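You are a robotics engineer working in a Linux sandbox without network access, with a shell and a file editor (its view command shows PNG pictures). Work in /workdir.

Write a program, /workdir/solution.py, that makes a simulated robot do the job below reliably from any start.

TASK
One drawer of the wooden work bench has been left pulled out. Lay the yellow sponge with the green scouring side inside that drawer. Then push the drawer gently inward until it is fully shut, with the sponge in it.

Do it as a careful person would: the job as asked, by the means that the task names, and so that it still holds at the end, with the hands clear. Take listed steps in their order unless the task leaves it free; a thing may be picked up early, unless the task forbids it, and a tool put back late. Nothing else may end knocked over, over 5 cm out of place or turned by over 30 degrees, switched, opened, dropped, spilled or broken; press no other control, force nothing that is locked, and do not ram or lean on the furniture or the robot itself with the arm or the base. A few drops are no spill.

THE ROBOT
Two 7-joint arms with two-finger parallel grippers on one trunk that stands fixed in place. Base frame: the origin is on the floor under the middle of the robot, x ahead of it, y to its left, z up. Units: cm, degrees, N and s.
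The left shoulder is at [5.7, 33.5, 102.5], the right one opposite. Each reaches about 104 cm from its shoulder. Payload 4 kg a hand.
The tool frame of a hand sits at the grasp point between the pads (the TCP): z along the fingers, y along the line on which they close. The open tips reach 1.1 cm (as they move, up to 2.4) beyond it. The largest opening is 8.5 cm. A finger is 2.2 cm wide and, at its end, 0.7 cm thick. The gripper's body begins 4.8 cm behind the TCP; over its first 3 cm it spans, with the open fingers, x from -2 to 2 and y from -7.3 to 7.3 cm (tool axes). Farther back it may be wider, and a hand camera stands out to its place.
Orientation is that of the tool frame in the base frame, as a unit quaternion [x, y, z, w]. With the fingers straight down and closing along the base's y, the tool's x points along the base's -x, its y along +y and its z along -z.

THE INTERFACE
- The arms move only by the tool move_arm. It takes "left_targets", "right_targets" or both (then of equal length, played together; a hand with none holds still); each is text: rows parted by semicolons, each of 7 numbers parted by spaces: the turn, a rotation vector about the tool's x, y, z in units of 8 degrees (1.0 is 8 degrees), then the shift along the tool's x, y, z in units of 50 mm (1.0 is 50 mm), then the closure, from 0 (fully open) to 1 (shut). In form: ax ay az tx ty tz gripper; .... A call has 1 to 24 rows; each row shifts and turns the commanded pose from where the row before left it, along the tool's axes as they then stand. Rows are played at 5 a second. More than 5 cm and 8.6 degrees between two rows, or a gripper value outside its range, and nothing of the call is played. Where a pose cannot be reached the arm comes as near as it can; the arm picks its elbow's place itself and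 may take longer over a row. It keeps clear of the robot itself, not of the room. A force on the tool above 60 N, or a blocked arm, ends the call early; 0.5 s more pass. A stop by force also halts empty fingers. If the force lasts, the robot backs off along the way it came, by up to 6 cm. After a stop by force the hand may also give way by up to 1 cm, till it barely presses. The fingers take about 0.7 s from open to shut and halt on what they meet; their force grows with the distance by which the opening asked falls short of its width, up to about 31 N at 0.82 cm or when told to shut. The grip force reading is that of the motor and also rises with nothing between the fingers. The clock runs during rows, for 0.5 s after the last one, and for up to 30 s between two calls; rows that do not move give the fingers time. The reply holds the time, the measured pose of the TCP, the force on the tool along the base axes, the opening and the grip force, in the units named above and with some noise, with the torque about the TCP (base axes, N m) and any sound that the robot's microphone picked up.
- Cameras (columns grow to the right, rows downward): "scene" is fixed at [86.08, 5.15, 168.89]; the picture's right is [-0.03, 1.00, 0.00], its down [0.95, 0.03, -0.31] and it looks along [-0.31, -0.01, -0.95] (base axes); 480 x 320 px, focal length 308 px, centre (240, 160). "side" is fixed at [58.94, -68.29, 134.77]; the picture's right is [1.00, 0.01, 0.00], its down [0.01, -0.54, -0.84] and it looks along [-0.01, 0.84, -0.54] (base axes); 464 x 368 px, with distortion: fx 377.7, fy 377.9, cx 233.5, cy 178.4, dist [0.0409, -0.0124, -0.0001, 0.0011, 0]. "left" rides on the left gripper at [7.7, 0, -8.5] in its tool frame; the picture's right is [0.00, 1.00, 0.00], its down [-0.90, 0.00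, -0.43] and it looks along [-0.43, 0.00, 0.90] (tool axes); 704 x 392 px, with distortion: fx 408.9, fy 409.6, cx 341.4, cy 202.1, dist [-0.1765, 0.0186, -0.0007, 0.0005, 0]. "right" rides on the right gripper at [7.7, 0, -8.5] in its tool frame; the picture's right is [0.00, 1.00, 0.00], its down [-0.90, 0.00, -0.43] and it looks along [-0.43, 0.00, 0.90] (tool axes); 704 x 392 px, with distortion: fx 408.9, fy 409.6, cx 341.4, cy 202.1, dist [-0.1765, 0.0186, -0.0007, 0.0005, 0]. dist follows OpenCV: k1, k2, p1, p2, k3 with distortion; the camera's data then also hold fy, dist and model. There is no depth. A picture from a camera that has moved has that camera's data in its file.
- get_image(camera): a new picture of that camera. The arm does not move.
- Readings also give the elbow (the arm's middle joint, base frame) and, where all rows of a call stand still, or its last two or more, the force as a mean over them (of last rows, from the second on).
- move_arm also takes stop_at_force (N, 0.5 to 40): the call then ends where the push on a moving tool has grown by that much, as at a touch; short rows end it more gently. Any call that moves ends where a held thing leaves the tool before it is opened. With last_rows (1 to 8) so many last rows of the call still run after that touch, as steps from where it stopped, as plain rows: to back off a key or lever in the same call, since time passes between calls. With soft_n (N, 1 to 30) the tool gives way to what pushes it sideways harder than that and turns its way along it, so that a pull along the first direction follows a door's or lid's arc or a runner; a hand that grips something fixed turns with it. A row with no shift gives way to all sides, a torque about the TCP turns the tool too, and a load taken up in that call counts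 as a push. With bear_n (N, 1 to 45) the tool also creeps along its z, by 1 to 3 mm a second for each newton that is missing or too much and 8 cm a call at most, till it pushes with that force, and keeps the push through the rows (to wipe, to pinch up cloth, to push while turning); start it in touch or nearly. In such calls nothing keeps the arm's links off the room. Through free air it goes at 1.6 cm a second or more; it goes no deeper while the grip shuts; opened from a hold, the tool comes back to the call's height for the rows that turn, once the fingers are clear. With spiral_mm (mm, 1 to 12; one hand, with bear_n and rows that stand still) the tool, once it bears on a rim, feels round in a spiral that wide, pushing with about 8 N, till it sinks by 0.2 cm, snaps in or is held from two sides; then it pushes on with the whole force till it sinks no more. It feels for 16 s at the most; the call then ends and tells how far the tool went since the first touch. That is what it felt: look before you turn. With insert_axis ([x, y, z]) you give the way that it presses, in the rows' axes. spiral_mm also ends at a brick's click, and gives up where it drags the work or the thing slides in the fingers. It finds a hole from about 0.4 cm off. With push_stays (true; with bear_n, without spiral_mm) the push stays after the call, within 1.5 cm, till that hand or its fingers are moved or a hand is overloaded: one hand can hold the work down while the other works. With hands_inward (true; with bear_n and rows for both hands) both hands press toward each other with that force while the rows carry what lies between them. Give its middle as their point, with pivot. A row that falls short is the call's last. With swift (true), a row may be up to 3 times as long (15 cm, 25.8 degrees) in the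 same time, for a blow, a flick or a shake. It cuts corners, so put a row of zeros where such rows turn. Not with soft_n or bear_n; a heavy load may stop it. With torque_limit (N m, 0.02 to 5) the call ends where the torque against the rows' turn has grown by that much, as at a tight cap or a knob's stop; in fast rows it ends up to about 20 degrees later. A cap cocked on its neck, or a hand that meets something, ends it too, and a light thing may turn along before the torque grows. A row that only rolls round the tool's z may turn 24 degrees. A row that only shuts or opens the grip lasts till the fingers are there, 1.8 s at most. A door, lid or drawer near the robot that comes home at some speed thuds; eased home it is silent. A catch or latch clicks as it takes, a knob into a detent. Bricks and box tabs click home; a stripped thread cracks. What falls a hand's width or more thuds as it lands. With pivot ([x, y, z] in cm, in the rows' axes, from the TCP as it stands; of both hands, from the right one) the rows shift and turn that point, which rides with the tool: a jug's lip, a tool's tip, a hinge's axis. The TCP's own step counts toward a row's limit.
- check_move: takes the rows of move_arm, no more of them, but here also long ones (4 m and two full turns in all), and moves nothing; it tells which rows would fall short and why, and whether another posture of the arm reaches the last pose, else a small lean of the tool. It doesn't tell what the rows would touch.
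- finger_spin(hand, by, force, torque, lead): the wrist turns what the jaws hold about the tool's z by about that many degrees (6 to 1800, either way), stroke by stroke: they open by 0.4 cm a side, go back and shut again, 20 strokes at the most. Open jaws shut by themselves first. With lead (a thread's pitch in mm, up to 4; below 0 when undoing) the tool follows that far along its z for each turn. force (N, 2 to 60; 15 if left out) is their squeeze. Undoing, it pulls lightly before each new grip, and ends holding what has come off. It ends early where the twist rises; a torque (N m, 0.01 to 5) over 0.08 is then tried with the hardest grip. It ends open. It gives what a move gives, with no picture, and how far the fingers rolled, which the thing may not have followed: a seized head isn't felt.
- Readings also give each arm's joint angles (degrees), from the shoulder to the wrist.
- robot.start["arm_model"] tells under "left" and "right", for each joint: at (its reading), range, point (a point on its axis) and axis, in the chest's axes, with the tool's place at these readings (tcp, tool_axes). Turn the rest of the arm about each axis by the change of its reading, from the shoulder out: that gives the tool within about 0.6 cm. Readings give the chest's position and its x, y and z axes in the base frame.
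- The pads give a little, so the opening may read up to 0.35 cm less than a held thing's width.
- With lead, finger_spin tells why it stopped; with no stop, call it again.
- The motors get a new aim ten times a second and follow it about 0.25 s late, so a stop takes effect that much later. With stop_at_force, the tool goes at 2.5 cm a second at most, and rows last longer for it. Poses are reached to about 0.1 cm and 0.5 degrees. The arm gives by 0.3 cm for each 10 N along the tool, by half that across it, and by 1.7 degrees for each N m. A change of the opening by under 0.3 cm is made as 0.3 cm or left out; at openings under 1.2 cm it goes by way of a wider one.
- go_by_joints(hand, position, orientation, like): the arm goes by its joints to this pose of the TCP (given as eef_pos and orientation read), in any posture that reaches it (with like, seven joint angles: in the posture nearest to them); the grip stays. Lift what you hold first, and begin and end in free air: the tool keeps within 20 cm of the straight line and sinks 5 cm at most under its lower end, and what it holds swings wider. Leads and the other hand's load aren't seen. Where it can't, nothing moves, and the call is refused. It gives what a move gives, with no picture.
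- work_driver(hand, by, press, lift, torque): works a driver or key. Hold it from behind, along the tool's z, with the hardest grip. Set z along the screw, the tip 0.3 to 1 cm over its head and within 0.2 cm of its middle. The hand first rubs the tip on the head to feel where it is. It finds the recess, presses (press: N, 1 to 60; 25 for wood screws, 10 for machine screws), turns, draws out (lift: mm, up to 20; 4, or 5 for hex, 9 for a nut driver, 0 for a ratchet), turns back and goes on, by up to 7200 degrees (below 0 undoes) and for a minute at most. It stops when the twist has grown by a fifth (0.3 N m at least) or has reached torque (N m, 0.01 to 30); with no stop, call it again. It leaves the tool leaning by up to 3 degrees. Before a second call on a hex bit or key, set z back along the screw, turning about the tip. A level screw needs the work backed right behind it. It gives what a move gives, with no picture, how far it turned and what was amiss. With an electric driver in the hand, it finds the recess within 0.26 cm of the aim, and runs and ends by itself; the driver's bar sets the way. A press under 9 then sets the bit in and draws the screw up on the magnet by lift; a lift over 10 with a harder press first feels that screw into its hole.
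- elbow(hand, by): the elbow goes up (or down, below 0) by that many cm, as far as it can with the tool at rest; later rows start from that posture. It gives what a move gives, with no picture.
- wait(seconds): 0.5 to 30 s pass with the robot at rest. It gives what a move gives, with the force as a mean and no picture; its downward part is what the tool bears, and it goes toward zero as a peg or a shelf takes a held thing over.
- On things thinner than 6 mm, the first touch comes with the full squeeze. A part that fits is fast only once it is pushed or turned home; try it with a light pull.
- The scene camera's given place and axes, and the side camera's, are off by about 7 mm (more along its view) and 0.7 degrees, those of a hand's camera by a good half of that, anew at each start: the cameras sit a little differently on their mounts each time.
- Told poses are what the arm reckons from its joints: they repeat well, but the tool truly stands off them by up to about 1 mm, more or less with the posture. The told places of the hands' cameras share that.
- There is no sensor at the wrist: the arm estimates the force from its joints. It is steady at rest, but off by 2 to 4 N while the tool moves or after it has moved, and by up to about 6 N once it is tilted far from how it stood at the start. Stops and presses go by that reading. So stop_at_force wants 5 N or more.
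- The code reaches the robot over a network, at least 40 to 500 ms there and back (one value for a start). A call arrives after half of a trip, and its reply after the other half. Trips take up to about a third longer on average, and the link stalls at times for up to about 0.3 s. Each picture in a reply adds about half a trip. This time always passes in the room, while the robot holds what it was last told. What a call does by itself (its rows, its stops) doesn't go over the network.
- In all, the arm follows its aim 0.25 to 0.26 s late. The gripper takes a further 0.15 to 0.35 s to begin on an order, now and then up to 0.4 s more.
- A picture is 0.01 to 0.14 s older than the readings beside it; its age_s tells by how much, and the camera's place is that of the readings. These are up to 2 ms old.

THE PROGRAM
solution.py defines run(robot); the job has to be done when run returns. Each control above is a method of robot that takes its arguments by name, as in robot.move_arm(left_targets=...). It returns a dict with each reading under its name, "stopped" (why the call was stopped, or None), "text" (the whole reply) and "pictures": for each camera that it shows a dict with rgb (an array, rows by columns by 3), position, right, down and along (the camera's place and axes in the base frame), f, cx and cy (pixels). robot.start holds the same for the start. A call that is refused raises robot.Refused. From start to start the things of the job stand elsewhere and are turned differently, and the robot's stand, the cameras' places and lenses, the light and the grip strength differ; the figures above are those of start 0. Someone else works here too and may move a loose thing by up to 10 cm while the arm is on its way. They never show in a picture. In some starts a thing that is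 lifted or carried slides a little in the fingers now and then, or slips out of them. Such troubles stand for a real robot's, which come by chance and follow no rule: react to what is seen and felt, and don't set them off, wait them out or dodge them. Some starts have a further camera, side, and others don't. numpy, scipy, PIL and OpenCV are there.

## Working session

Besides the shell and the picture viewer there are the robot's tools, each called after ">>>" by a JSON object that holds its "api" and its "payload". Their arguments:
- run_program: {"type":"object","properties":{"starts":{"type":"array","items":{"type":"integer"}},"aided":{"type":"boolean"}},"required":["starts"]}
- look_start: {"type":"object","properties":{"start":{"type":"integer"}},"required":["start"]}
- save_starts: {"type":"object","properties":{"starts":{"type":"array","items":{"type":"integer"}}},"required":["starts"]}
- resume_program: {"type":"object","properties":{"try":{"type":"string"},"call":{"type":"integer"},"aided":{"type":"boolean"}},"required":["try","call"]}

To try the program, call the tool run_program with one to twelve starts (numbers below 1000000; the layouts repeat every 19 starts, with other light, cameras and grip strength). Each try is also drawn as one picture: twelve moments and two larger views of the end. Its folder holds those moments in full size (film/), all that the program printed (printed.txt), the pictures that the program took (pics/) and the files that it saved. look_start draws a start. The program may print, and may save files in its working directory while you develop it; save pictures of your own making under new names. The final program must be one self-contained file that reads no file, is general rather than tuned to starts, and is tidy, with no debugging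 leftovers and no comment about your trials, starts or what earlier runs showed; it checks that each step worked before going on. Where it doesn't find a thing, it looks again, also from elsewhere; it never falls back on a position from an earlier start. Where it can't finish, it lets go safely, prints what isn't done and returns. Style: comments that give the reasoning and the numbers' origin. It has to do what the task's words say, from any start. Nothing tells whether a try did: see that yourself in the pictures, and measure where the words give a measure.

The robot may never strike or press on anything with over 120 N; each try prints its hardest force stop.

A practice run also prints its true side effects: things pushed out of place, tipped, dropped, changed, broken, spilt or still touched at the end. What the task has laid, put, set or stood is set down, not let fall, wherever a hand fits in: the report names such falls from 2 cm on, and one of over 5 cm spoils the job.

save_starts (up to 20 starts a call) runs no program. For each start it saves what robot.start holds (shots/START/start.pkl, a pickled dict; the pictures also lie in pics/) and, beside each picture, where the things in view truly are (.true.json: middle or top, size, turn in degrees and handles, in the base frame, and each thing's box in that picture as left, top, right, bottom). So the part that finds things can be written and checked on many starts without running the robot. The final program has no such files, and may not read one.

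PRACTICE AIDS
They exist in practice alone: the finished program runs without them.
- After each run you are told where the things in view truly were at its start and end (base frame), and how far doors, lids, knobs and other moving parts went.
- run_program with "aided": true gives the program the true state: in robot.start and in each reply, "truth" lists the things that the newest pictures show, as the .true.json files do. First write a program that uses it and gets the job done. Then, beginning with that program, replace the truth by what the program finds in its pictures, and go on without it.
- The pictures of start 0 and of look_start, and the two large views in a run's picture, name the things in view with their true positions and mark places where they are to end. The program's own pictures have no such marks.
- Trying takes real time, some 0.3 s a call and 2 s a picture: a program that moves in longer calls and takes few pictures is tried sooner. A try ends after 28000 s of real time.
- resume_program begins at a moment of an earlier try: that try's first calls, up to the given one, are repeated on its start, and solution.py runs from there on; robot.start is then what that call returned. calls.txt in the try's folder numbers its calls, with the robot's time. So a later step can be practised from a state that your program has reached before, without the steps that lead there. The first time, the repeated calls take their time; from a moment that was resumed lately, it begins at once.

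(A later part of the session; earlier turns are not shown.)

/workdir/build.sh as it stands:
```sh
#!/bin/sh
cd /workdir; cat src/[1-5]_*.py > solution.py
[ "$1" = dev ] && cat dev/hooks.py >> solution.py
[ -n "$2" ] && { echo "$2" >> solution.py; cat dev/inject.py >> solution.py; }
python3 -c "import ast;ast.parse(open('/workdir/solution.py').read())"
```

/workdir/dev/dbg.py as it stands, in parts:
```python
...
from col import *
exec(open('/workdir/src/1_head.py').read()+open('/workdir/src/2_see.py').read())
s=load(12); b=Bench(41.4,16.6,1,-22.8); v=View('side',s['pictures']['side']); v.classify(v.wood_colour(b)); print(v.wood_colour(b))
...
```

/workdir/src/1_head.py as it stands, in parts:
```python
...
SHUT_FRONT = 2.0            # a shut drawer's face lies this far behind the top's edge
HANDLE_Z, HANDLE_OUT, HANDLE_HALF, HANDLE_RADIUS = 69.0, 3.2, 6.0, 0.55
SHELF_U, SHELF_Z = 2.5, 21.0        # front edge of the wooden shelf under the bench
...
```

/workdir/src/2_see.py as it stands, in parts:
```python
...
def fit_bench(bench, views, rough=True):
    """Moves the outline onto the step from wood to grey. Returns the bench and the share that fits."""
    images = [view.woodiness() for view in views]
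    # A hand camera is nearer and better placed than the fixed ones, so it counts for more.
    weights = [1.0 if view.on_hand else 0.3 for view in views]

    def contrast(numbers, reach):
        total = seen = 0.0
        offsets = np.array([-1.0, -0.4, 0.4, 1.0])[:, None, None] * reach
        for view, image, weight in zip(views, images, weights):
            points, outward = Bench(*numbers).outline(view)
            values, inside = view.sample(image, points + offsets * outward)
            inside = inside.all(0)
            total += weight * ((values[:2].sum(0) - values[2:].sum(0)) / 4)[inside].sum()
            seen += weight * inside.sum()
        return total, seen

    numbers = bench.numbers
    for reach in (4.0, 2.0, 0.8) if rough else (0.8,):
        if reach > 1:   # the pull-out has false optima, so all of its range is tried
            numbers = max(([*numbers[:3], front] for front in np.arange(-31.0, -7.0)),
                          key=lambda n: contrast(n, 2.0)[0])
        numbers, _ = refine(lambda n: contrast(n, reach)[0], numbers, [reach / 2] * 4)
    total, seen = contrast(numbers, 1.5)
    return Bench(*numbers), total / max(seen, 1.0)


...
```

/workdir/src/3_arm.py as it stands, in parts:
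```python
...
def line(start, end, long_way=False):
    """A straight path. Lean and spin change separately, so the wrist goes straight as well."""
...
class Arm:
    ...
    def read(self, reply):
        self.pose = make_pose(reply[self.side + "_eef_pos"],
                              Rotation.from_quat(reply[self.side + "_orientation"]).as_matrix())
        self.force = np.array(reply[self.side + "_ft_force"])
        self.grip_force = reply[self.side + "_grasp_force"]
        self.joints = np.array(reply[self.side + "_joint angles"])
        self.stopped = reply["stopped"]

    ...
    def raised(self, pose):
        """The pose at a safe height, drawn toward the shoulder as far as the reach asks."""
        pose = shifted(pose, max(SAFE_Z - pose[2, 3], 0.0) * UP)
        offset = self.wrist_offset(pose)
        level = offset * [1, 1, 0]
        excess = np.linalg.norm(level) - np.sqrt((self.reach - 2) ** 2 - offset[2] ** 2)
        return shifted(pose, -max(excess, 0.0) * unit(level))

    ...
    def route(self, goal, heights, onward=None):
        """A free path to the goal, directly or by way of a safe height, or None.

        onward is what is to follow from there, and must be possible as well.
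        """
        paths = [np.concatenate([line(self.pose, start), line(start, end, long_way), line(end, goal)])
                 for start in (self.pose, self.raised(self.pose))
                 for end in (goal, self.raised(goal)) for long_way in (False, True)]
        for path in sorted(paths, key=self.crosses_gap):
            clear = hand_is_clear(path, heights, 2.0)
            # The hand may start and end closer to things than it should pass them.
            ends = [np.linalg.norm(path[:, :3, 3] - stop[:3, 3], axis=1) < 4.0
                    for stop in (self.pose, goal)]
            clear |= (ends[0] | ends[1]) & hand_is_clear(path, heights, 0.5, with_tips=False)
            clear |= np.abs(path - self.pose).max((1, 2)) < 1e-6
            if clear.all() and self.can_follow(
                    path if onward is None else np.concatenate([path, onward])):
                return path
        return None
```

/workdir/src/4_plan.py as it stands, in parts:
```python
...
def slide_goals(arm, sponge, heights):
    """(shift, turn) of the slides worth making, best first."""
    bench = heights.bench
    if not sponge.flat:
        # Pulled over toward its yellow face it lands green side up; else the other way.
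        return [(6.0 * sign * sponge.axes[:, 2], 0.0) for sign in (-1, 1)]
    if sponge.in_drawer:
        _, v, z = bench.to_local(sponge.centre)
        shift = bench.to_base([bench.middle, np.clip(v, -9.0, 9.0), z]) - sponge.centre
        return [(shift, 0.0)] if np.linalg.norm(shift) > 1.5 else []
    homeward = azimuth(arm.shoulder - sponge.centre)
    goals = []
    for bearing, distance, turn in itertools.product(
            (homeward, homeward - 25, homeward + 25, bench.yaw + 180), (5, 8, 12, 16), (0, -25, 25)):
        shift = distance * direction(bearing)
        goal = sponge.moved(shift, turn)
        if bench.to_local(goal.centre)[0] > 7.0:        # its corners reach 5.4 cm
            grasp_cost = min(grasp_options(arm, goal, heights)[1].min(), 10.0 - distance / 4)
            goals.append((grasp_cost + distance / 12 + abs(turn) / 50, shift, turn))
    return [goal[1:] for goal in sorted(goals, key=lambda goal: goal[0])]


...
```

```bash
cd /workdir && cat src/5_job.py; cat dev/hooks.py dev/inject.py dev/brief.sh
```

```text
# ------------------------------------------------------------------------------ the job

SURE = 0.75                 # the sponge overlaps its model by 0.85 and more
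GUARD = 9.0                 # well above the 4 N by which the force reading wanders in a move
HARDEST_PUSH = 40.0         # the most that a drawer takes
EASING = 0.8                # cm/s; under 0.1 cm a row the arm would move in jerks
PLACE_DOUBT = 1.8           # twice as far as the hand camera's error misplaces the drawer


class Job:
    def __init__(self, robot):
        self.robot = robot
        self.arms = [Arm(robot, "left"), Arm(robot, "right")]
        self.arm = None                 # the one at work; the other is parked
        self.fixed_cameras = [name for name in robot.start["pictures"]
                              if name not in ("left", "right")]
        self.views = [View(name, picture) for name, picture in robot.start["pictures"].items()]
        self.wood_colours = {}
        self.bench = self.heights = None
        self.way_back = None            # while the sponge is held: the poses since the grasp
        self.laid = False               # the sponge was set down in the drawer, not dropped
        self.tried = []                 # poses at the sponge; one that comes up again did not work

    # --- looking

    def classify(self, view):
        """A camera's cast is measured in distant pictures and kept for its close-ups."""
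        if view.camera not in self.wood_colours or view.origin[2] > SAFE_Z:
            colour = view.wood_colour(self.bench)
            if colour is not None:
                self.wood_colours[view.camera] = colour
        view.classify(self.wood_colours.get(view.camera, View.WOOD))

    def picture(self, camera):
        view = View(camera, self.robot.get_image(camera=camera)["pictures"][camera])
        if self.bench is not None:
            self.classify(view)
        return view

    def park(self, arm):
        """Draws the hand in before its own shoulder, within the room that the arm took anyway."""
        place = [arm.shoulder[0] + 24.0, arm.shoulder[1] + 9.0 * arm.outward, SAFE_Z + 3.0]
        if np.linalg.norm(arm.position - place) < 3.0:
            return True
        poses = make_pose(place, hand_axes(np.arange(0, 360, 20)))
        costs = arm.strain(poses) + np.abs(arm.posture(poses)[2] - arm.joints[6]) / 45
        paths = (arm.route(pose, self.heights) for pose in poses[ranked(costs, 4)])
        return any(path is not None and arm.follow(path) for path in paths)

    def use(self, arm):
        if arm is not self.arm:
            self.park(self.other(arm))
            self.arm = arm
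        if arm.wound_up and self.park(arm):
            arm.unwind()

    def other(self, arm):
        return self.arms[arm is self.arms[0]]

    def look_at(self, target, turn=0.0, spread=50.0):
        """A hand camera's picture of the target, from the robot's side; None if out of reach."""
        for arm in (self.arm, self.other(self.arm)):
            for pose in viewpoints(arm, target, self.bench.yaw + turn, spread):
                self.use(arm)
                path = arm.route(pose, self.heights)
                if path is not None:
                    arm.follow(path)
                    return self.picture(arm.side)
        return None

    def look_at_drawer(self, turn=0.0):
        return self.look_at(self.bench.to_base([self.bench.front + 11.0, 0.0, DRAWER_RIM_Z]),
                            turn, spread=24.0)

    def set_bench(self, bench):
        self.bench = bench
        for view in self.views:
            self.classify(view)
        self.heights = Heights(bench, self.views)

    def find_drawer(self):
        """Roughly from the pictures at hand, then exactly from above it."""
        for turn in (0.0, 25.0, -25.0):
            # The side camera looks too flatly for a plan view.
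            guesses = guess_benches([view for view in self.views if view.camera != "side"])
            self.set_bench(max((fit_bench(guess, self.views) for guess in guesses[:4]),
                               key=lambda result: result[1])[0])
            self.use(self.arm or self.first_arm())
            view = self.look_at_drawer(turn)
            if view is not None:
                self.views.append(view)
                bench, _ = fit_bench(self.bench, self.views)
                bench, share = fit_bench(bench, [view], rough=False)
                if share > 0.3:
                    self.set_bench(bench)
                    print(f"The drawer stands {SHUT_FRONT - bench.front:.1f} cm out.")
                    return
            for arm in self.arms:
                self.park(arm)
            self.views += [self.picture(camera) for camera in self.fixed_cameras]
        raise Unfinished("the open drawer was not found")

    def first_arm(self):
        """The arm that has the easier grasp, or else the shorter way."""
        rough = self.rough_sponges(self.views)
        if not rough:
            return min(self.arms, key=lambda arm: np.linalg.norm(self.bench.origin - arm.shoulder))
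        return min(self.arms, key=lambda arm: min(grasp_options(arm, rough[0], None)[1].min(), 5.0)
                   + np.linalg.norm(rough[0].centre - arm.shoulder) / 10)

    def rough_sponges(self, views):
        """The likeliest places of the sponge in these pictures."""
        found = sorted((entry for view in views for entry in find_sponges(view, self.bench)),
                       key=lambda entry: -entry[0])
        places = []
        for overlap, sponge in found:
            if overlap > 0.45 and all(np.linalg.norm(sponge.centre - place.centre) > 12.0
                                      for place in places):
                places.append(sponge)
        return places[:3]

    def sponge_in(self, view):
        found = find_sponges(view, self.bench)
        view.sponge = found[0][1] if found and found[0][0] > SURE else None
        return view.sponge

    def places_to_search(self, expected):
        """Yields (target, turn): first where the sponge should be, at last all along the bench."""
        if expected is not None:
            yield expected, 0.0
        fixed = [self.picture(camera) for camera in self.fixed_cameras]
        for turn in (0.0, 40.0, -40.0):
            for sponge in self.rough_sponges(fixed):
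                yield sponge.centre, turn
        yield self.bench.to_base([self.bench.front / 2, 0.0, DRAWER_FLOOR_Z]), 0.0
        for turn, v in itertools.product((0.0, 35.0), (0.0, -35.0, -70.0, 30.0, 65.0)):
            yield self.bench.to_base([18.0, v, TOP_Z]), turn

    def find_sponge(self, expected):
        """Returns the sponge as a hand camera shows it, and maps what stands around it."""
        self.arm.set_opening(FULL_OPENING)
        for target, turn in self.places_to_search(expected):
            view = self.look_at(target, turn)
            glimpses = self.rough_sponges([view]) if view else []
            if glimpses and np.linalg.norm(glimpses[0].centre - target) > 8.0:
                view = self.look_at(glimpses[0].centre, turn) or view
            sponge = self.sponge_in(view) if glimpses else None
            if sponge is not None:
                self.views.append(view)
                self.heights = Heights(self.bench, self.views)
                return sponge
        raise Unfinished("the sponge was not found on the bench or in the drawer")

    def survey(self, sponge):
        """Looks from both sides, which shows what the sponge hid and how low flat things are."""
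        for turn in (60.0, -60.0):
            view = self.look_at(sponge.centre, turn, spread=20.0)
            if view is not None:
                self.sponge_in(view)
                self.views.append(view)
        self.heights = Heights(self.bench, self.views)

    def look_again(self, sponge, poses):
        """The sponge as seen from just above it and the poses moved along; None if it has gone."""
        overlap, seen = fit_sponge(self.picture(self.arm.side), sponge)
        shift, turn = seen.centre - sponge.centre, (seen.yaw - sponge.yaw + 90) % 180 - 90
        if overlap < SURE or np.linalg.norm(shift) > 2.0 or abs(turn) > 20.0:
            print("The sponge is no longer where it was.")
            return None, None
        return seen, carried_along(poses, sponge.centre, shift, turn)

    # --- the sponge

    def untried(self, pose):
        return not any(np.linalg.norm(pose[:3, 3] - old[:3, 3]) < 1.0
                       and np.abs(pose[:3, :3] - old[:3, :3]).max() < np.radians(4)
                       for old in self.tried)

    def hover_for_grasp(self, sponge):
        """Brings a hand above the best grasp from which the drawer can be reached; returns it."""
        found = []
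        for arm in self.arms if sponge.flat else ():
            poses, costs = grasp_options(arm, sponge, self.heights)
            found += [(costs[k] + (arm is not self.arm), arm, poses[k]) for k in ranked(costs, 12)]
        for _, arm, grasp in sorted(found, key=lambda entry: entry[0]):
            if self.untried(grasp) and next(carry_paths(arm, sponge, grasp, self.heights), None):
                self.use(arm)
                path = arm.route(backed_off(grasp, HOVER), self.heights, onward=[grasp])
                if path is not None and arm.follow(path):
                    self.tried.append(grasp)
                    return grasp
        return None

    def let_go(self):
        self.arm.set_opening(FULL_OPENING)
        self.way_back = None
        self.arm.go(shifted(self.arm.pose, max(TOP_Z + 8.0 - self.arm.position[2], 4.0) * UP), 8.0)

    def fetch(self, sponge, grasp):
        """From above the grasp: takes the sponge and lays it down. Returns where it should now be."""
        arm = self.arm
        seen, grasp = self.look_again(sponge, grasp)
        if seen is None:
            return sponge.centre
        way_in = line(backed_off(grasp, HOVER), grasp)
        plans = itertools.islice(carry_paths(arm, seen, grasp, self.heights), 6)
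        carry, down = next((plan for plan in plans if arm.can_follow(
            np.concatenate([way_in, plan[0], [plan[1]]]))), (None, None))
        if carry is None or not hand_is_clear(way_in, self.heights, LEAST_MARGIN).all():
            return seen.centre
        arrived = arm.follow(way_in, 2.5, stop_at_force=GUARD)
        view = self.picture(arm.side)
        if not arrived or sponge_matcher(view, seen.centre)(seen) < 0.5:
            print("The fingers are not around the sponge.")
            arm.go(way_in[0], 6.0)
            return seen.centre
        arm.set_opening(SQUEEZED)
        self.way_back = [grasp]
        above_floor = shifted(down, LIFT * UP)
        for path, speed in ((line(grasp, carry[0]), 5.0), (carry, 9.0),
                            (line(carry[-1], above_floor), 7.0)):
            arrived = arm.follow(path, speed)
            done = np.argmin(np.linalg.norm(path[:, :3, 3] - arm.position, axis=1))
            self.way_back += list(path[:done + 1])
            if not arm.holding:
                print("The sponge is not in the fingers.")
                self.let_go()
                return arm.position * [1, 1, 0] + TOP_Z * UP
            if not arrived:
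                print("The arm could not keep to its way.")
                self.put_back()
                return seen.centre
        # 1 mm deeper than it was taken up, so that it rests before the fingers open.
        arm.go(shifted(down, -0.1 * UP), 2.0, stop_at_force=6.0)
        self.laid = arm.holding
        self.let_go()
        return down[:3, 3]

    def put_back(self):
        """Returns a held sponge along the way it came."""
        self.arm.follow(np.array(self.way_back[:0:-1] or self.way_back), 6.0)
        self.arm.go(self.way_back[0], 2.0, stop_at_force=6.0)
        self.let_go()

    def slide(self, arm, sponge):
        """Draws the sponge to where it can be grasped, or over onto its face. Returns the goal."""
        for shift, turn in slide_goals(arm, sponge, self.heights):
            for path, opening in itertools.islice(
                    slide_paths(arm, sponge, shift, turn, self.heights), 2):
                if not self.untried(path[0]):
                    continue
                self.use(arm)
                approach = arm.route(backed_off(path[0], HOVER), self.heights, onward=path)
                if approach is None or not arm.follow(approach):
                    continue
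                self.tried.append(path[0])
                seen, path = self.look_again(sponge, path)
                if seen is None:
                    return sponge.centre
                print(f"Sliding the sponge by {np.linalg.norm(shift):.0f} cm.")
                arm.set_opening(opening)
                above = shifted(path[0], 2.0 * UP)
                if arm.follow(np.array([above, path[0]]), 2.5, stop_at_force=GUARD):
                    arm.follow(path, 2.5, stop_at_force=GUARD)
                arm.go(shifted(arm.pose, 4.0 * UP), 6.0)
                return sponge.centre + shift
        return None

    def move_sponge(self, sponge):
        """Takes the sponge one step on. Returns where it should now be; None if out of reach."""
        self.laid = False
        grasp = self.hover_for_grasp(sponge)
        if grasp is None and not sponge.in_drawer:
            self.survey(sponge)
            grasp = self.hover_for_grasp(sponge)
        if grasp is not None:
            return self.fetch(sponge, grasp)
        slides = (self.slide(arm, sponge) for arm in (self.arm, self.other(self.arm)))
        return next((place for place in slides if place is not None), None)

    def lay_sponge(self):
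        sponge = self.find_sponge(None)
        for _ in range(12):
            expected = self.move_sponge(sponge)
            if expected is None:
                break
            sponge = self.find_sponge(expected)
            if sponge.in_drawer and sponge.flat and self.laid:
                break
        # One that slipped in where no hand fits may stay, if it passes under the top.
        if not sponge.in_drawer or DRAWER_FLOOR_Z + sponge.extent[2] > DRAWER_RIM_Z:
            raise Unfinished("no hand could get the sponge to lie in the drawer")
        print("The sponge lies in the drawer." if self.laid else
              "The sponge slipped into the drawer and could not be laid anew.")

    # --- the drawer

    def reach_handle(self):
        """Brings the shut fingers to 3 cm before the handle and returns the push to make."""
        first = self.bench.front - 3.0
        for arm in (self.arm, self.other(self.arm)):
            for push in push_options(arm, self.bench)[:12]:
                self.use(arm)
                above = shifted(push.pose(first), 12.0 * UP)
                way_down = line(above, push.pose(first))
                path = arm.route(above, self.heights, onward=np.concatenate(
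                    [way_down, push.path(first, SHUT_FRONT + 1.0)]))
                if path is not None and arm.follow(path):
                    arm.set_opening(0.0)
                    if arm.follow(way_down, 2.5, stop_at_force=GUARD):
                        return push
                    arm.go(above, 6.0)
        raise Unfinished("no hand can get at the drawer's handle")

    def load(self):
        return -self.arm.force @ self.bench.inward

    def bear(self, push, goal, speed, limit):
        """Pushes the drawer's face toward the u goal, up to a load. Returns the u it got to."""
        # Each move starts from the measured pose, which takes the arm's sag out again.
        self.arm.go(push.pose(goal), speed,
                    stop_at_force=float(np.clip(limit - self.load(), GUARD, HARDEST_PUSH)))
        return push.front_at(self.arm.pose)

    def push_home(self, push):
        """Runs the drawer in at 2.5 cm/s, then eases it up to its stop."""
        front = push.front_at(self.arm.pose)
        while front < SHUT_FRONT - 4.0:
            last, front = front, self.bear(
                push, min(front + 8.0, SHUT_FRONT - 2.5), 2.5, HARDEST_PUSH)
            if front < last + 0.5:
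                raise Unfinished(f"the drawer sticks {SHUT_FRONT - front:.0f} cm before its end")
        drag = max(self.load(), 0.0)
        for extra in (9, 12, 12, 18, 24, 30):
            # The drawer is home when a second, firmer push takes it no farther.
            last, front = front, self.bear(push, SHUT_FRONT + 4.0, EASING, drag + extra)
            if self.arm.stopped and front < last + 0.2 and abs(front - SHUT_FRONT) < PLACE_DOUBT:
                return
            if front > SHUT_FRONT + PLACE_DOUBT:
                break
        raise Unfinished("the drawer's stop was not felt where a shut drawer has it")

    def leave_handle(self):
        arm = self.arm
        room = self.bench.to_local(arm.position)[0] - self.bench.front
        arm.go(shifted(arm.pose, -np.clip(room, 2.0, 8.0) * self.bench.inward), 4.0)
        arm.go(shifted(arm.pose, 12.0 * UP))
        arm.set_opening(FULL_OPENING)

    def front_in_picture(self):
        for turn in (0.0, 25.0, -25.0):
            view = self.look_at(self.bench.to_base([-3.0, 0.0, HANDLE_Z]), turn, spread=24.0)
            front = front_by_handle(view, self.bench) if view else None
            if front is not None:
                return front
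        raise Unfinished("the drawer was pushed to its stop, but is not seen to be shut")

    def shut_drawer(self):
        for _ in range(3):
            push = self.reach_handle()
            try:
                self.push_home(push)
            finally:
                self.leave_handle()
            front = self.front_in_picture()
            if front > SHUT_FRONT - PLACE_DOUBT:
                print("The drawer is shut.")
                return
            self.set_bench(self.bench.with_front(front))
        raise Unfinished("the drawer does not stay shut")

    def withdraw(self):
        """Sets down what is held and takes the hand up, away from everything."""
        if self.way_back:
            self.put_back()
        if self.arm is not None:
            self.park(self.arm)


def run(robot):
    job = Job(robot)
    steps = {"find the drawer": job.find_drawer, "lay the sponge in it": job.lay_sponge,
             "shut the drawer": job.shut_drawer}
    for number, step in enumerate(steps.values()):
        try:
            step()
        except (Unfinished, robot.Refused) as reason:
            print(f"Not done: {', '.join(list(steps)[number:])} ({reason}).")
            with contextlib.suppress(robot.Refused):
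                job.withdraw()
            return


# ======== development hooks
import pickle, time
_run=run
def run(robot):
    T={'t':0,'n':0,'truth':{}}
    def note(r):
        T['t']=r.get('t',T['t'])
        for t in r.get('truth') or []:
            o=T['truth'].get(t['name']); T['truth'][t['name']]=t
            if o and 'centre' in t and 'centre' in o and 'drawer' not in t['name'] and 'valve' not in t['name']:
                d=np.linalg.norm(np.subtract(t['centre'],o['centre']))
                if d>0.6 and not (t['name']=='sponge' and T.get('busy')): print(f"  MOVED {t['name']} {o['centre']} -> {t['centre']} at {T['t']:.0f}s")
    note(robot.start)
    LOG=open('log.txt','w',buffering=1)
    def log(*a): print(f"  [{T['t']:.0f}s #{T['n']}]",*a,file=LOG)
    import builtins
    def pr(*a,**k):
        builtins.print(*a,**k)
        if 'file' not in k: builtins.print(*a,file=LOG)
    globals()['print']=pr
    class R:
        start=robot.start; Refused=robot.Refused
        def __getattr__(s,k):
            f=getattr(robot,k)
            def g(**kw):
                try: r=f(**kw)
                except robot.Refused as e:
                    log('REFUSED',k,e); raise
                T['n']+=1; note(r)
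                if k=='go_by_joints': log('unwind',np.round(kw['like']),'->',r[kw['hand']+'_joint angles'],r[kw['hand']+'_eef_pos'])
                if k=='check_move' and 'short' in r['text']: log('check:',r['text'][:170])
                if k=='move_arm':
                    sd='left' if 'left_targets' in kw else 'right'
                    extra=[l for l in r['text'].split('\n') if not l.startswith(('t:','left_','right_','chest','left joints','right joints','stopped'))]
                    if any('heard' in l for l in extra): print(f"  HEARD at {T['t']:.0f}s",*extra)
                    log(sd[0],r[sd+'_eef_pos'],'q',[round(x) for x in r[sd+'_joint angles']],'F',r[sd+'_ft_force'],'w',r[sd+'_grip_width'],r[sd+'_grasp_force'],(r['stopped'] or '')[:90],*extra)
                return r
            return g
    G=globals()
    def wrap(name,show):
        f=G[name]
        def g(*a,**k):
            t0=time.process_time(); r=f(*a,**k); show(r,time.process_time()-t0,*a); return r
        G[name]=g
    wrap('fit_bench',lambda r,dt,b,v: log('bench',len(v),r[0].numbers.round(1),round(r[1],2)))
    wrap('find_sponges',lambda r,dt,v,b: log('sponges',v.camera,[(round(float(o),2),s.centre.round(1).tolist(),round(s.yaw%180),s.rest) for o,s in r[:2]],f'{dt:.1f}s',T['truth'].get('sponge',{}).get('centre','')))
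    hi=Heights.__init__; maps=[]
    def hinit(s,*a):
        hi(s,*a); maps.append(s.z.astype('f2'))
        if any(v.sponge for v in a[1]):
            pickle.dump((a[0].numbers,s.z,[(v.sponge.centre,v.sponge.yaw,v.sponge.support,v.sponge.rest) for v in a[1] if v.sponge]),open(f'map_{T["n"]:03d}.pkl','wb'))
            im=np.uint8(np.clip((s.z-60)*6,0,255))[30:,60:380]; cv2.imwrite(f'map_{T["n"]:03d}.png',cv2.applyColorMap(im,cv2.COLORMAP_JET))
    Heights.__init__=hinit
    fe=Job.fetch
    def f2(s,sp,g):
        log('grasp',s.arm.side,g[:3,3].round(1),Rotation.from_matrix(g[:3,:3]).as_euler('ZXY',degrees=True).round(0),np.round(s.arm.posture(g))); return fe(s,sp,g)
    so=Arm.set_opening
    def s2(s,o):
        if o<8: T['busy']=True
        return so(s,o)
    Arm.set_opening=s2
    Job.fetch=f2
    be=Job.bear
    def b2(s,*a):
        r=be(s,*a); log('bear',[round(float(x),1) for x in a[1:]],'->',round(r,2)); return r
    Job.bear=b2
    la=Job.look_again
    def la2(s,sp,p):
        r=la(s,sp,p); log('again',None if r[0] is None else (r[0].centre.round(1),round(r[0].yaw%180)),T['truth'].get('sponge',{}).get('centre','')); return r
    Job.look_again=la2
    wrap('front_by_handle',lambda r,dt,v,b: log('handle',r))
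    _run(R())

# ======== injected troubles
_run2=run
def run(robot):
    rng=np.random.default_rng(int(robot.start['pictures']['scene']['rgb'].sum())%100000+SEED)
    mode=MODES[rng.integers(len(MODES))]; S={'done':False,'job':None,'seg':0}
    ji=Job.__init__
    def j2(s,r): ji(s,r); S['job']=s
    Job.__init__=j2
    fo=Arm.follow
    def f2(s,path,speed=14.0,**g):
        job=S['job']
        if mode[0]=='drop' and job.way_back and not S['done']:
            seg=S['seg']; S['seg']+=1
            if seg==mode[1]:
                S['done']=True
                k=int(len(path)*rng.uniform(*mode[2:]))
                if seg==1 and mode[2]<0:
                    u=job.bench.to_local(path[:,:3,3])[:,0]; k=int(np.argmin(np.abs(u-rng.uniform(-2.5,2))))
                k=int(np.clip(k,1,len(path)-1))
                fo(s,path[:k],speed); print('  INJECT drop',mode,job.bench.to_local(s.position).round(1))
                s.set_opening(FULL_OPENING); path=path[k:]; s.play(s.rows(path[:4],speed/5)); s.set_opening(SQUEEZED)
                path=path[min(4,len(path)-1):]
        return fo(s,path,speed,**g)
    Arm.follow=f2
    fs=Job.find_sponge
    def fs2(s,e):
        sp=fs(s,e)
        if mode[0]=='wrong' and not S['done']:
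            S['done']=True; sh=rng.uniform(3,9)*direction(rng.uniform(90,270)); print('  INJECT wrong place',sh.round(1)); return sp.moved(sh,rng.uniform(-20,20))
        return sp
    Job.find_sponge=fs2
    la=Job.look_again
    def la2(s,sp,poses):
        seen,p=la(s,sp,poses)
        if mode[0]=='late' and seen is not None and not S['done']:
            S['done']=True; sh=rng.uniform(2,5)*direction(rng.uniform(90,270)); print('  INJECT late move',sh.round(1)); return seen.moved(sh),shifted(p,sh)
        return seen,p
    Job.look_again=la2
    _run2(robot)
#!/bin/sh
# one-screen digest of a run folder
for d in "$@"; do echo "== $d  checks: $(grep -c 'check:' $d/log.txt)"; grep -v '^  \[' $d/log.txt | tr '\n' '|'; echo; grep -E "grasp|heard|holds False|handle" $d/log.txt | sed 's/ q \[.*heard/ heard/' | cut -c1-140; grep bear $d/log.txt | tail -1; done
```

```bash
cd /workdir && ls runs | tail -8; ls runs/042* | head -30; grep -l "heard" runs/04*/log.txt runs/04*/*/log.txt 2>/dev/null | head -30; awk 'length>100{print FILENAME": "FNR": "length}' src/*.py; which pyflakes flake8 pylint; python3 -c "import pyflakes" 
```

```text
042_start205
042_start206
042_start207
042_start208
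042_start209
042_start210
042_start211
042_start5004
runs/042_start201:
calls.txt
film
film.png
log.txt
map_012.pkl
map_012.png
map_018.pkl
map_018.png
map_038.pkl
map_038.png
pics
printed.txt
solution.py

runs/042_start202:
calls.txt
film
film.png
log.txt
map_016.pkl
map_016.png
map_039.pkl
map_039.png
map_059.pkl
map_059.png
pics
printed.txt
solution.py

runs/041_start10009/log.txt
runs/041_start12011/log.txt
runs/041_start3002/log.txt
runs/041_start7006/log.txt
runs/041_start8007/log.txt
runs/042_start201/log.txt
runs/042_start204/log.txt
runs/042_start206/log.txt
runs/042_start207/log.txt
runs/042_start209/log.txt
runs/042_start210/log.txt
runs/042_start211/log.txt
src/2_see.py: 160: 103
src/3_arm.py: 255: 102
src/4_plan.py: 109: 101
src/5_job.py: 200: 102which: no pyflakes in (/usr/local/sbin:/usr/local/bin:/usr/sbin:/usr/bin:/sbin:/bin)
which: no flake8 in (/usr/local/sbin:/usr/local/bin:/usr/sbin:/usr/bin:/sbin:/bin)
which: no pylint in (/usr/local/sbin:/usr/local/bin:/usr/sbin:/usr/bin:/sbin:/bin)
Traceback (most recent call last):
  File "<string>", line 1, in <module>
    import pyflakes
ModuleNotFoundError: No module named 'pyflakes'
```

```bash
cd /workdir && for d in runs/041_start*; do echo "== $d"; grep -B1 -E "\] bear" $d/log.txt | grep -v '^--' | tail -8 | sed 's/ q \[[^]]*\]//' | cut -c1-230; done
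```

```text
== runs/041_start1000
  [106s #81] r [55.03, 17.64, 68.81] F [-13.7, 5.9, -12.3] w 0.0 10.4 
  [106s #81] bear [-4.3, 2.5, 40.0] -> -4.84
  [108s #82] r [58.91, 17.54, 68.86] F [-15.5, 7.7, -6.9] w 0.0 10.0 
  [108s #82] bear [-0.5, 2.5, 40.0] -> -0.93
  [113s #83] r [61.15, 17.48, 68.85] F [-2.3, -1.4, -1.3] w 0.0 16.2 stopped in row 19 (right hand): the force on the tool changed by as much as was asked; the
  [113s #83] bear [6.0, 0.8, 24.5] -> 1.3
  [117s #84] r [61.57, 17.76, 68.07] F [-2.2, -1.8, -0.3] w 0.0 15.8 stopped in row 16 (right hand): the force on the tool changed by as much as was asked; the
  [117s #84] bear [6.0, 0.8, 27.5] -> 1.28
== runs/041_start10009
  [147s #95] r [60.09, 16.44, 68.87] F [-10.5, 4.6, -3.2] w 0.0 31.4 
  [147s #95] bear [-3.4, 2.5, 40.0] -> -3.94
  [149s #96] r [63.23, 16.35, 68.89] F [-8.6, 6.5, -0.4] w 0.0 32.1 
  [149s #96] bear [-0.5, 2.5, 40.0] -> -0.78
  [154s #97] r [66.14, 16.29, 68.91] F [-0.4, 0.5, 1.1] w 0.0 31.2 stopped in row 23 (right hand): the force on the tool changed by as much as was asked; the heard: thud
  [154s #97] bear [6.0, 0.8, 17.6] -> 2.14
  [158s #98] r [66.63, 16.79, 68.02] F [0.1, 0.3, 2.2] w 0.0 30.5 stopped in row 16 (right hand): the force on the tool changed by as much as was asked; the
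  [158s #98] bear [6.0, 0.8, 20.6] -> 2.12
== runs/041_start11010
  [154s #64] l [60.95, 21.67, 69.11] F [-13.6, 4.0, -1.1] w 0.0 28.0 
  [154s #64] bear [-3.0, 2.5, 40.0] -> -3.12
  [156s #65] l [63.45, 21.66, 69.09] F [-15.1, 5.8, -2.2] w 0.0 27.7 
  [156s #65] bear [-0.5, 2.5, 40.0] -> -0.63
  [161s #66] l [66.01, 21.53, 69.01] F [-1.4, 0.5, -1.2] w 0.0 30.1 stopped in row 21 (left hand): the force on the tool changed by as much as was asked; the 
  [161s #66] bear [6.0, 0.8, 24.2] -> 1.88
  [164s #67] l [66.46, 21.69, 68.24] F [-0.2, 0.4, 0.1] w 0.0 30.0 stopped in row 16 (left hand): the force on the tool changed by as much as was asked; the 
  [164s #67] bear [6.0, 0.8, 27.2] -> 1.89
== runs/041_start12011
  [86s #38] l [55.39, 17.01, 69.12] F [-14.4, -0.4, 2.2] w 0.0 34.0 
  [86s #38] bear [-3.4, 2.5, 40.0] -> -3.55
  [88s #39] l [58.38, 16.97, 69.12] F [-14.6, -1.0, -0.3] w 0.0 33.8 
  [88s #39] bear [-0.5, 2.5, 40.0] -> -0.56
  [93s #40] l [60.99, 16.98, 69.09] F [-1.4, -1.2, 2.0] w 0.0 31.3 stopped in row 21 (left hand): the force on the tool changed by as much as was asked; the  heard: thud
  [93s #40] bear [6.0, 0.8, 23.6] -> 2.02
  [97s #41] l [61.39, 16.87, 68.38] F [-0.3, -1.8, 2.3] w 0.0 31.1 stopped in row 16 (left hand): the force on the tool changed by as much as was asked; the 
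  [97s #41] bear [6.0, 0.8, 26.6] -> 2.01
== runs/041_start2001
  [104s #40] l [56.34, 20.76, 69.18] F [-14.2, 4.0, -1.7] w 0.0 32.3 
  [104s #40] bear [-2.6, 2.5, 40.0] -> -2.62
  [106s #41] l [58.39, 20.77, 69.17] F [-13.7, 3.9, -0.9] w 0.0 32.2 
  [106s #41] bear [-0.5, 2.5, 40.0] -> -0.56
  [111s #42] l [60.88, 20.77, 69.19] F [-4.3, 2.7, 0.4] w 0.0 32.0 stopped in row 20 (left hand): the force on the tool changed by as much as was asked; the 
  [111s #42] bear [6.0, 0.8, 22.7] -> 1.93
  [114s #43] l [61.08, 20.75, 68.84] F [-3.3, 2.7, -0.3] w 0.0 32.2 stopped in row 11 (left hand): the force on the tool changed by as much as was asked; the 
  [114s #43] bear [6.0, 0.8, 25.7] -> 1.95
== runs/041_start3002
  [154s #64] r [60.14, 1.48, 68.8] F [-12.4, 1.7, -5.6] w 0.0 27.5 
  [154s #64] bear [-3.9, 2.5, 40.0] -> -4.35
  [156s #65] r [63.54, 1.49, 68.81] F [-11.7, 2.3, -5.0] w 0.0 27.2 
  [156s #65] bear [-0.5, 2.5, 40.0] -> -0.95
  [162s #66] r [66.23, 1.48, 68.84] F [0.6, 0.4, 1.4] w 0.0 28.0 stopped in row 23 (right hand): the force on the tool changed by as much as was asked; the heard: thud
  [162s #66] bear [6.0, 0.8, 20.7] -> 1.75
  [166s #67] r [66.67, 1.73, 68.04] F [-0.6, -0.7, 2.1] w 0.0 27.8 stopped in row 16 (right hand): the force on the tool changed by as much as was asked; the
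  [166s #67] bear [6.0, 0.8, 23.7] -> 1.75
== runs/041_start4003
  [86s #40] l [60.68, 16.42, 69.12] F [-14.5, -1.4, -2.4] w 0.0 33.7 
  [86s #40] bear [-3.1, 2.5, 40.0] -> -3.16
  [87s #41] l [63.19, 16.39, 69.12] F [-14.3, -0.4, -3.5] w 0.0 34.0 
  [87s #41] bear [-0.5, 2.5, 40.0] -> -0.65
  [92s #42] l [65.98, 16.46, 69.13] F [-0.8, 2.0, -0.3] w 0.0 32.4 stopped in row 22 (left hand): the force on the tool changed by as much as was asked; the 
  [92s #42] bear [6.0, 0.8, 23.3] -> 2.15
  [96s #43] l [66.41, 16.32, 68.36] F [-3.3, 0.6, -2.0] w 0.0 32.9 stopped in row 13 (left hand): the force on the tool changed by as much as was asked; the 
  [96s #43] bear [6.0, 0.8, 26.3] -> 2.14
== runs/041_start5004
== runs/041_start6005
  [101s #52] r [50.62, 20.85, 69.16] F [-7.4, 2.8, -0.3] w 0.0 32.9 
  [101s #52] bear [-2.8, 2.5, 40.0] -> -2.86
  [102s #53] r [52.92, 20.86, 69.14] F [-6.6, 3.6, -1.5] w 0.0 32.9 
  [102s #53] bear [-0.5, 2.5, 40.0] -> -0.56
  [108s #54] r [56.11, 20.82, 69.12] F [-1.4, -0.4, 1.1] w 0.0 34.4 stopped in row 24 (right hand): the force on the tool changed by as much as was asked; the
  [108s #54] bear [6.0, 0.8, 15.6] -> 2.62
  [111s #55] r [56.49, 21.1, 68.51] F [-1.1, -0.3, -1.5] w 0.0 34.9 stopped in row 12 (right hand): the force on the tool changed by as much as was asked; the
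  [111s #55] bear [6.0, 0.8, 18.6] -> 2.64
== runs/041_start7006
  [121s #52] l [50.41, 11.99, 69.17] F [-9.9, 0.2, 0.7] w 0.0 19.4 
  [121s #52] bear [-2.7, 2.5, 40.0] -> -2.75
  [123s #53] l [52.51, 11.99, 69.14] F [-10.6, -1.7, -0.2] w 0.0 19.0 
  [123s #53] bear [-0.5, 2.5, 40.0] -> -0.67
  [130s #55] l [56.1, 12.0, 68.92] F [-0.7, 2.7, 1.2] w 0.0 22.4 stopped in row 6 (left hand): the force on the tool changed by as much as was asked; the c
  [130s #55] bear [6.0, 0.8, 19.6] -> 2.78
  [133s #56] l [56.31, 11.84, 68.55] F [-1.4, 1.0, 1.1] w 0.0 19.0 stopped in row 13 (left hand): the force on the tool changed by as much as was asked; the 
  [133s #56] bear [6.0, 0.8, 22.6] -> 2.78
== runs/041_start8007
  [95s #42] r [60.12, 11.78, 69.02] F [-7.2, -0.3, -1.8] w 0.0 32.7 
  [95s #42] bear [-3.5, 2.5, 40.0] -> -3.76
  [97s #43] r [63.25, 11.62, 69.17] F [-4.6, 0.0, -7.5] w 0.0 32.8 
  [97s #43] bear [-0.5, 2.5, 40.0] -> -0.54
  [102s #44] r [65.92, 11.55, 69.18] F [0.8, -1.8, -0.9] w 0.0 34.7 stopped in row 21 (right hand): the force on the tool changed by as much as was asked; the heard: thud
  [102s #44] bear [6.0, 0.8, 13.6] -> 2.13
  [106s #45] r [66.4, 11.96, 68.39] F [1.5, -1.7, -0.9] w 0.0 34.5 stopped in row 14 (right hand): the force on the tool changed by as much as was asked; the
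  [106s #45] bear [6.0, 0.8, 16.6] -> 2.15
== runs/041_start9008
  [99s #40] l [55.14, 10.99, 69.08] F [-11.2, -2.1, -7.4] w 0.0 27.5 
  [99s #40] bear [-2.8, 2.5, 40.0] -> -2.9
  [101s #41] l [57.35, 10.99, 69.1] F [-11.5, -1.6, -10.3] w 0.0 27.2 
  [101s #41] bear [-0.5, 2.5, 40.0] -> -0.68
  [109s #43] l [60.94, 11.01, 69.13] F [-2.8, -1.6, 1.6] w 0.0 28.1 stopped in row 5 (left hand): the force on the tool changed by as much as was asked; the c
  [109s #43] bear [6.0, 0.8, 20.5] -> 2.92
  [112s #44] l [61.17, 10.93, 68.7] F [-2.7, 0.1, 0.1] w 0.0 27.7 stopped in row 11 (left hand): the force on the tool changed by as much as was asked; the 
  [112s #44] bear [6.0, 0.8, 23.5] -> 2.92
```

```bash
cd /workdir && python3 - <<'E'
import re
def sub(f,a,b):
    s=open(f).read(); assert s.count(a)==1,(f,a,s.count(a)); open(f,'w').write(s.replace(a,b))
sub('src/2_see.py','"""Moves the outline onto the step from wood to grey. Returns the bench and the share that fits."""',
 '"""Moves the outline onto the step from wood to grey. Returns the bench and how well it fits."""'.replace('Moves the outline onto the step from wood to grey','Moves the outline onto the wood\'s border'))
sub('src/3_arm.py','''        paths = [np.concatenate([line(self.pose, start), line(start, end, long_way), line(end, goal)])
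                 for start in (self.pose, self.raised(self.pose))
                 for end in (goal, self.raised(goal)) for long_way in (False, True)]
''','''        paths = [np.concatenate([line(self.pose, start), line(start, end, around), line(end, goal)])
                 for start in (self.pose, self.raised(self.pose))
                 for end in (goal, self.raised(goal)) for around in (False, True)]
''')
sub('src/4_plan.py','''    for bearing, distance, turn in itertools.product(
            (homeward, homeward - 25, homeward + 25, bench.yaw + 180), (5, 8, 12, 16), (0, -25, 25)):
''','''    bearings = (homeward, homeward - 25, homeward + 25, bench.yaw + 180)
    for bearing, distance, turn in itertools.product(bearings, (5, 8, 12, 16), (0, -25, 25)):
''')
sub('src/5_job.py','"""From above the grasp: takes the sponge and lays it down. Returns where it should now be."""',
 '"""Takes the sponge from above and lays it in the drawer. Returns where it should be."""')
E
awk 'length>100{print FILENAME": "FNR": "length}' src/*.py
./build.sh
python3 - <<'E'
import ast,re
src=open('/workdir/solution.py').read()
t=ast.parse(src)
names=set()
for n in ast.walk(t):
    if isinstance(n,(ast.FunctionDef,ast.ClassDef)): names.add(n.name)
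    if isinstance(n,ast.Name) and isinstance(n.ctx,ast.Store): names.add(n.id)
    if isinstance(n,ast.Attribute) and isinstance(n.ctx,ast.Store): names.add(n.attr)
    if isinstance(n,ast.arg): names.add(n.arg)
for nm in sorted(names):
    c=len(re.findall(r'\b'+re.escape(nm)+r'\b',src))
    if c<2: print(nm,c)
E
ls dev
```

```text
HANDLE_HALF 1
a.png
base.py
brief.sh
col.py
dbg.py
hand.png
hooks.py
inject.py
lp.py
m_scene_a.png
m_scene_b.png
m_side.png
mont.py
ov.py
t_find.py
t_handle.py
t_plan.py
t_see.py
t_vis.py
tr.py
tri.py
x_dither.py
x_fine.py
x_side.py
x_soft.py
x_thud.py
```

```bash
cd /workdir && python3 - <<'E'
def sub(f,a,b):
    s=open(f).read(); assert s.count(a)==1,(f,a,s.count(a)); open(f,'w').write(s.replace(a,b))
sub('src/1_head.py','HANDLE_Z, HANDLE_OUT, HANDLE_HALF, HANDLE_RADIUS = 69.0, 3.2, 6.0, 0.55','HANDLE_Z, HANDLE_OUT, HANDLE_RADIUS = 69.0, 3.2, 0.55')
E
grep -n HANDLE_HALF dev/*.py src/*.py; head -50 dev/x_thud.py dev/x_fine.py dev/x_dither.py dev/x_side.py dev/x_soft.py
./build.sh dev "SEED=1; MODES=[('drop',0,0.7,1),('drop',1,0.1,0.5),('drop',1,-1,0),('drop',1,0.8,1),('drop',2,0.1,0.6),('wrong',),('late',)]"
```

```text
==> dev/x_thud.py <==
import numpy as np
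from scipy.spatial.transform import Rotation
STEP=0.06; N=12
def run(robot):
    r=robot.start
    SIDE='left' if r['left_grip_width']<1 else 'right'
    R=Rotation.from_quat(r[SIDE+'_orientation'])
    def go(dx,n,**kw):
        t=R.inv().apply([dx,0,0])/5
        r=robot.move_arm(**{SIDE+'_targets':'; '.join(f'0 0 0 {t[0]:.5f} {t[1]:.5f} {t[2]:.5f} 1' for _ in range(n))},**kw)
        print(r[SIDE+'_eef_pos'],r[SIDE+'_ft_force'],(r['stopped'] or '')[:50],*[l for l in r['text'].split('\n') if 'heard' in l])
        return r
    drag=-r[SIDE+'_ft_force'][0]
    for k in range(9):
        r=go(STEP,N)
        if -r[SIDE+'_ft_force'][0]>drag+7: break

==> dev/x_fine.py <==
import numpy as np
from scipy.spatial.transform import Rotation
STEP=0.06; N=12
def run(robot):
    r=robot.start
    SIDE='left' if r['left_grip_width']<1 else 'right'
    R=Rotation.from_quat(r[SIDE+'_orientation'])
    def go(dx,n,**kw):
        t=R.inv().apply([dx,0,0])/5
        r=robot.move_arm(**{SIDE+'_targets':'; '.join(f'0 0 0 {t[0]:.5f} {t[1]:.5f} {t[2]:.5f} 1' for _ in range(n))},**kw)
        print(f"{r[SIDE+'_eef_pos'][0]:.2f}/{-r[SIDE+'_ft_force'][0]:.0f}"+('S' if r['stopped'] else '')+('THUD' if 'heard' in r['text'] else ''),end=' ')
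        return r
    go(0.2,8); print()
    for k in range(50): go(0.03,1)
    print(); go(-0.3,12); go(0.2,2); print()
    for k in range(25): go(0.03,1)

==> dev/x_dither.py <==
import numpy as np
from scipy.spatial.transform import Rotation
STEP=0.06; N=12; ROCK=1.4
def run(robot):
    r=robot.start
    SIDE='left' if r['left_grip_width']<1 else 'right'
    R=Rotation.from_quat(r[SIDE+'_orientation'])
    def go(dx,n,**kw):
        t=R.inv().apply([dx,0,0])/5
        r=robot.move_arm(**{SIDE+'_targets':'; '.join(f'0 0 {ROCK/8*(-1)**k:.5f} {t[0]:.5f} {t[1]:.5f} {t[2]:.5f} 1' for k in range(n))},**kw)
        print(r[SIDE+'_eef_pos'],r[SIDE+'_ft_force'],(r['stopped'] or '')[:50],*[l for l in r['text'].split('\n') if 'heard' in l])
        return r
    drag=-r[SIDE+'_ft_force'][0]
    for k in range(9):
        r=go(STEP,N)
        if -r[SIDE+'_ft_force'][0]>drag+7: break

==> dev/x_side.py <==
import numpy as np
from scipy.spatial.transform import Rotation
def run(robot):
    r=robot.start
    SIDE='left' if r['left_grip_width']<1 else 'right'
    R=Rotation.from_quat(r[SIDE+'_orientation'])
    z=R.apply([0,0,1]); inward=np.array([z[0],z[1],0]); inward/=np.linalg.norm(inward)
    a=np.radians(45*round(np.degrees(np.arctan2(inward[1],inward[0]))/45)); inward=np.array([np.cos(a),np.sin(a),0]); left=np.array([-np.sin(a),np.cos(a),0])
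    def go(dx,dy,n,**kw):
        t=R.inv().apply(dx*inward+dy*left)/5
        r=robot.move_arm(**{SIDE+'_targets':'; '.join(f'0 0 0 {t[0]:.5f} {t[1]:.5f} {t[2]:.5f} 1' for _ in range(n))},**kw)
        print(r[SIDE+'_eef_pos'],r[SIDE+'_ft_force'],(r['stopped'] or '')[:50],*[l for l in r['text'].split('\n') if 'heard' in l])
        return r
    drag=-np.dot(r[SIDE+'_ft_force'],inward)
    go(0.05,0.22,20)
    for k in range(6):
        r=go(0.05,-0.22 if k%2==0 else 0.22,24 if k else 24)
        if -np.dot(r[SIDE+'_ft_force'],inward)>drag+7: break

==> dev/x_soft.py <==
import numpy as np
from scipy.spatial.transform import Rotation
def run(robot):
    r=robot.start
    SIDE='left' if r['left_grip_width']<1 else 'right'
    R=Rotation.from_quat(r[SIDE+'_orientation'])
    def go(dx,n,**kw):
        t=R.inv().apply([dx,0,0])/5
        r=robot.move_arm(**{SIDE+'_targets':'; '.join(f'0 0 0 {t[0]:.5f} {t[1]:.5f} {t[2]:.5f} 1' for _ in range(n))},**kw)
        print(f"{r[SIDE+'_eef_pos'][0]:.2f}/{-r[SIDE+'_ft_force'][0]:.0f}"+('S' if r['stopped'] else '')+('THUD' if 'heard' in r['text'] else ''),end=' ')
        return r
    for k in range(16): go(0.03,1,soft_n=30)
    print()
    ax=R.inv().apply([1,0,0]).tolist()
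    drag=-r[SIDE+'_ft_force'][0]
    for k in range(8):
        try: r=go(0.0,8,bear_n=drag+3,insert_axis=ax)
        except robot.Refused as e: print(e); break
    print(r['text'])
```

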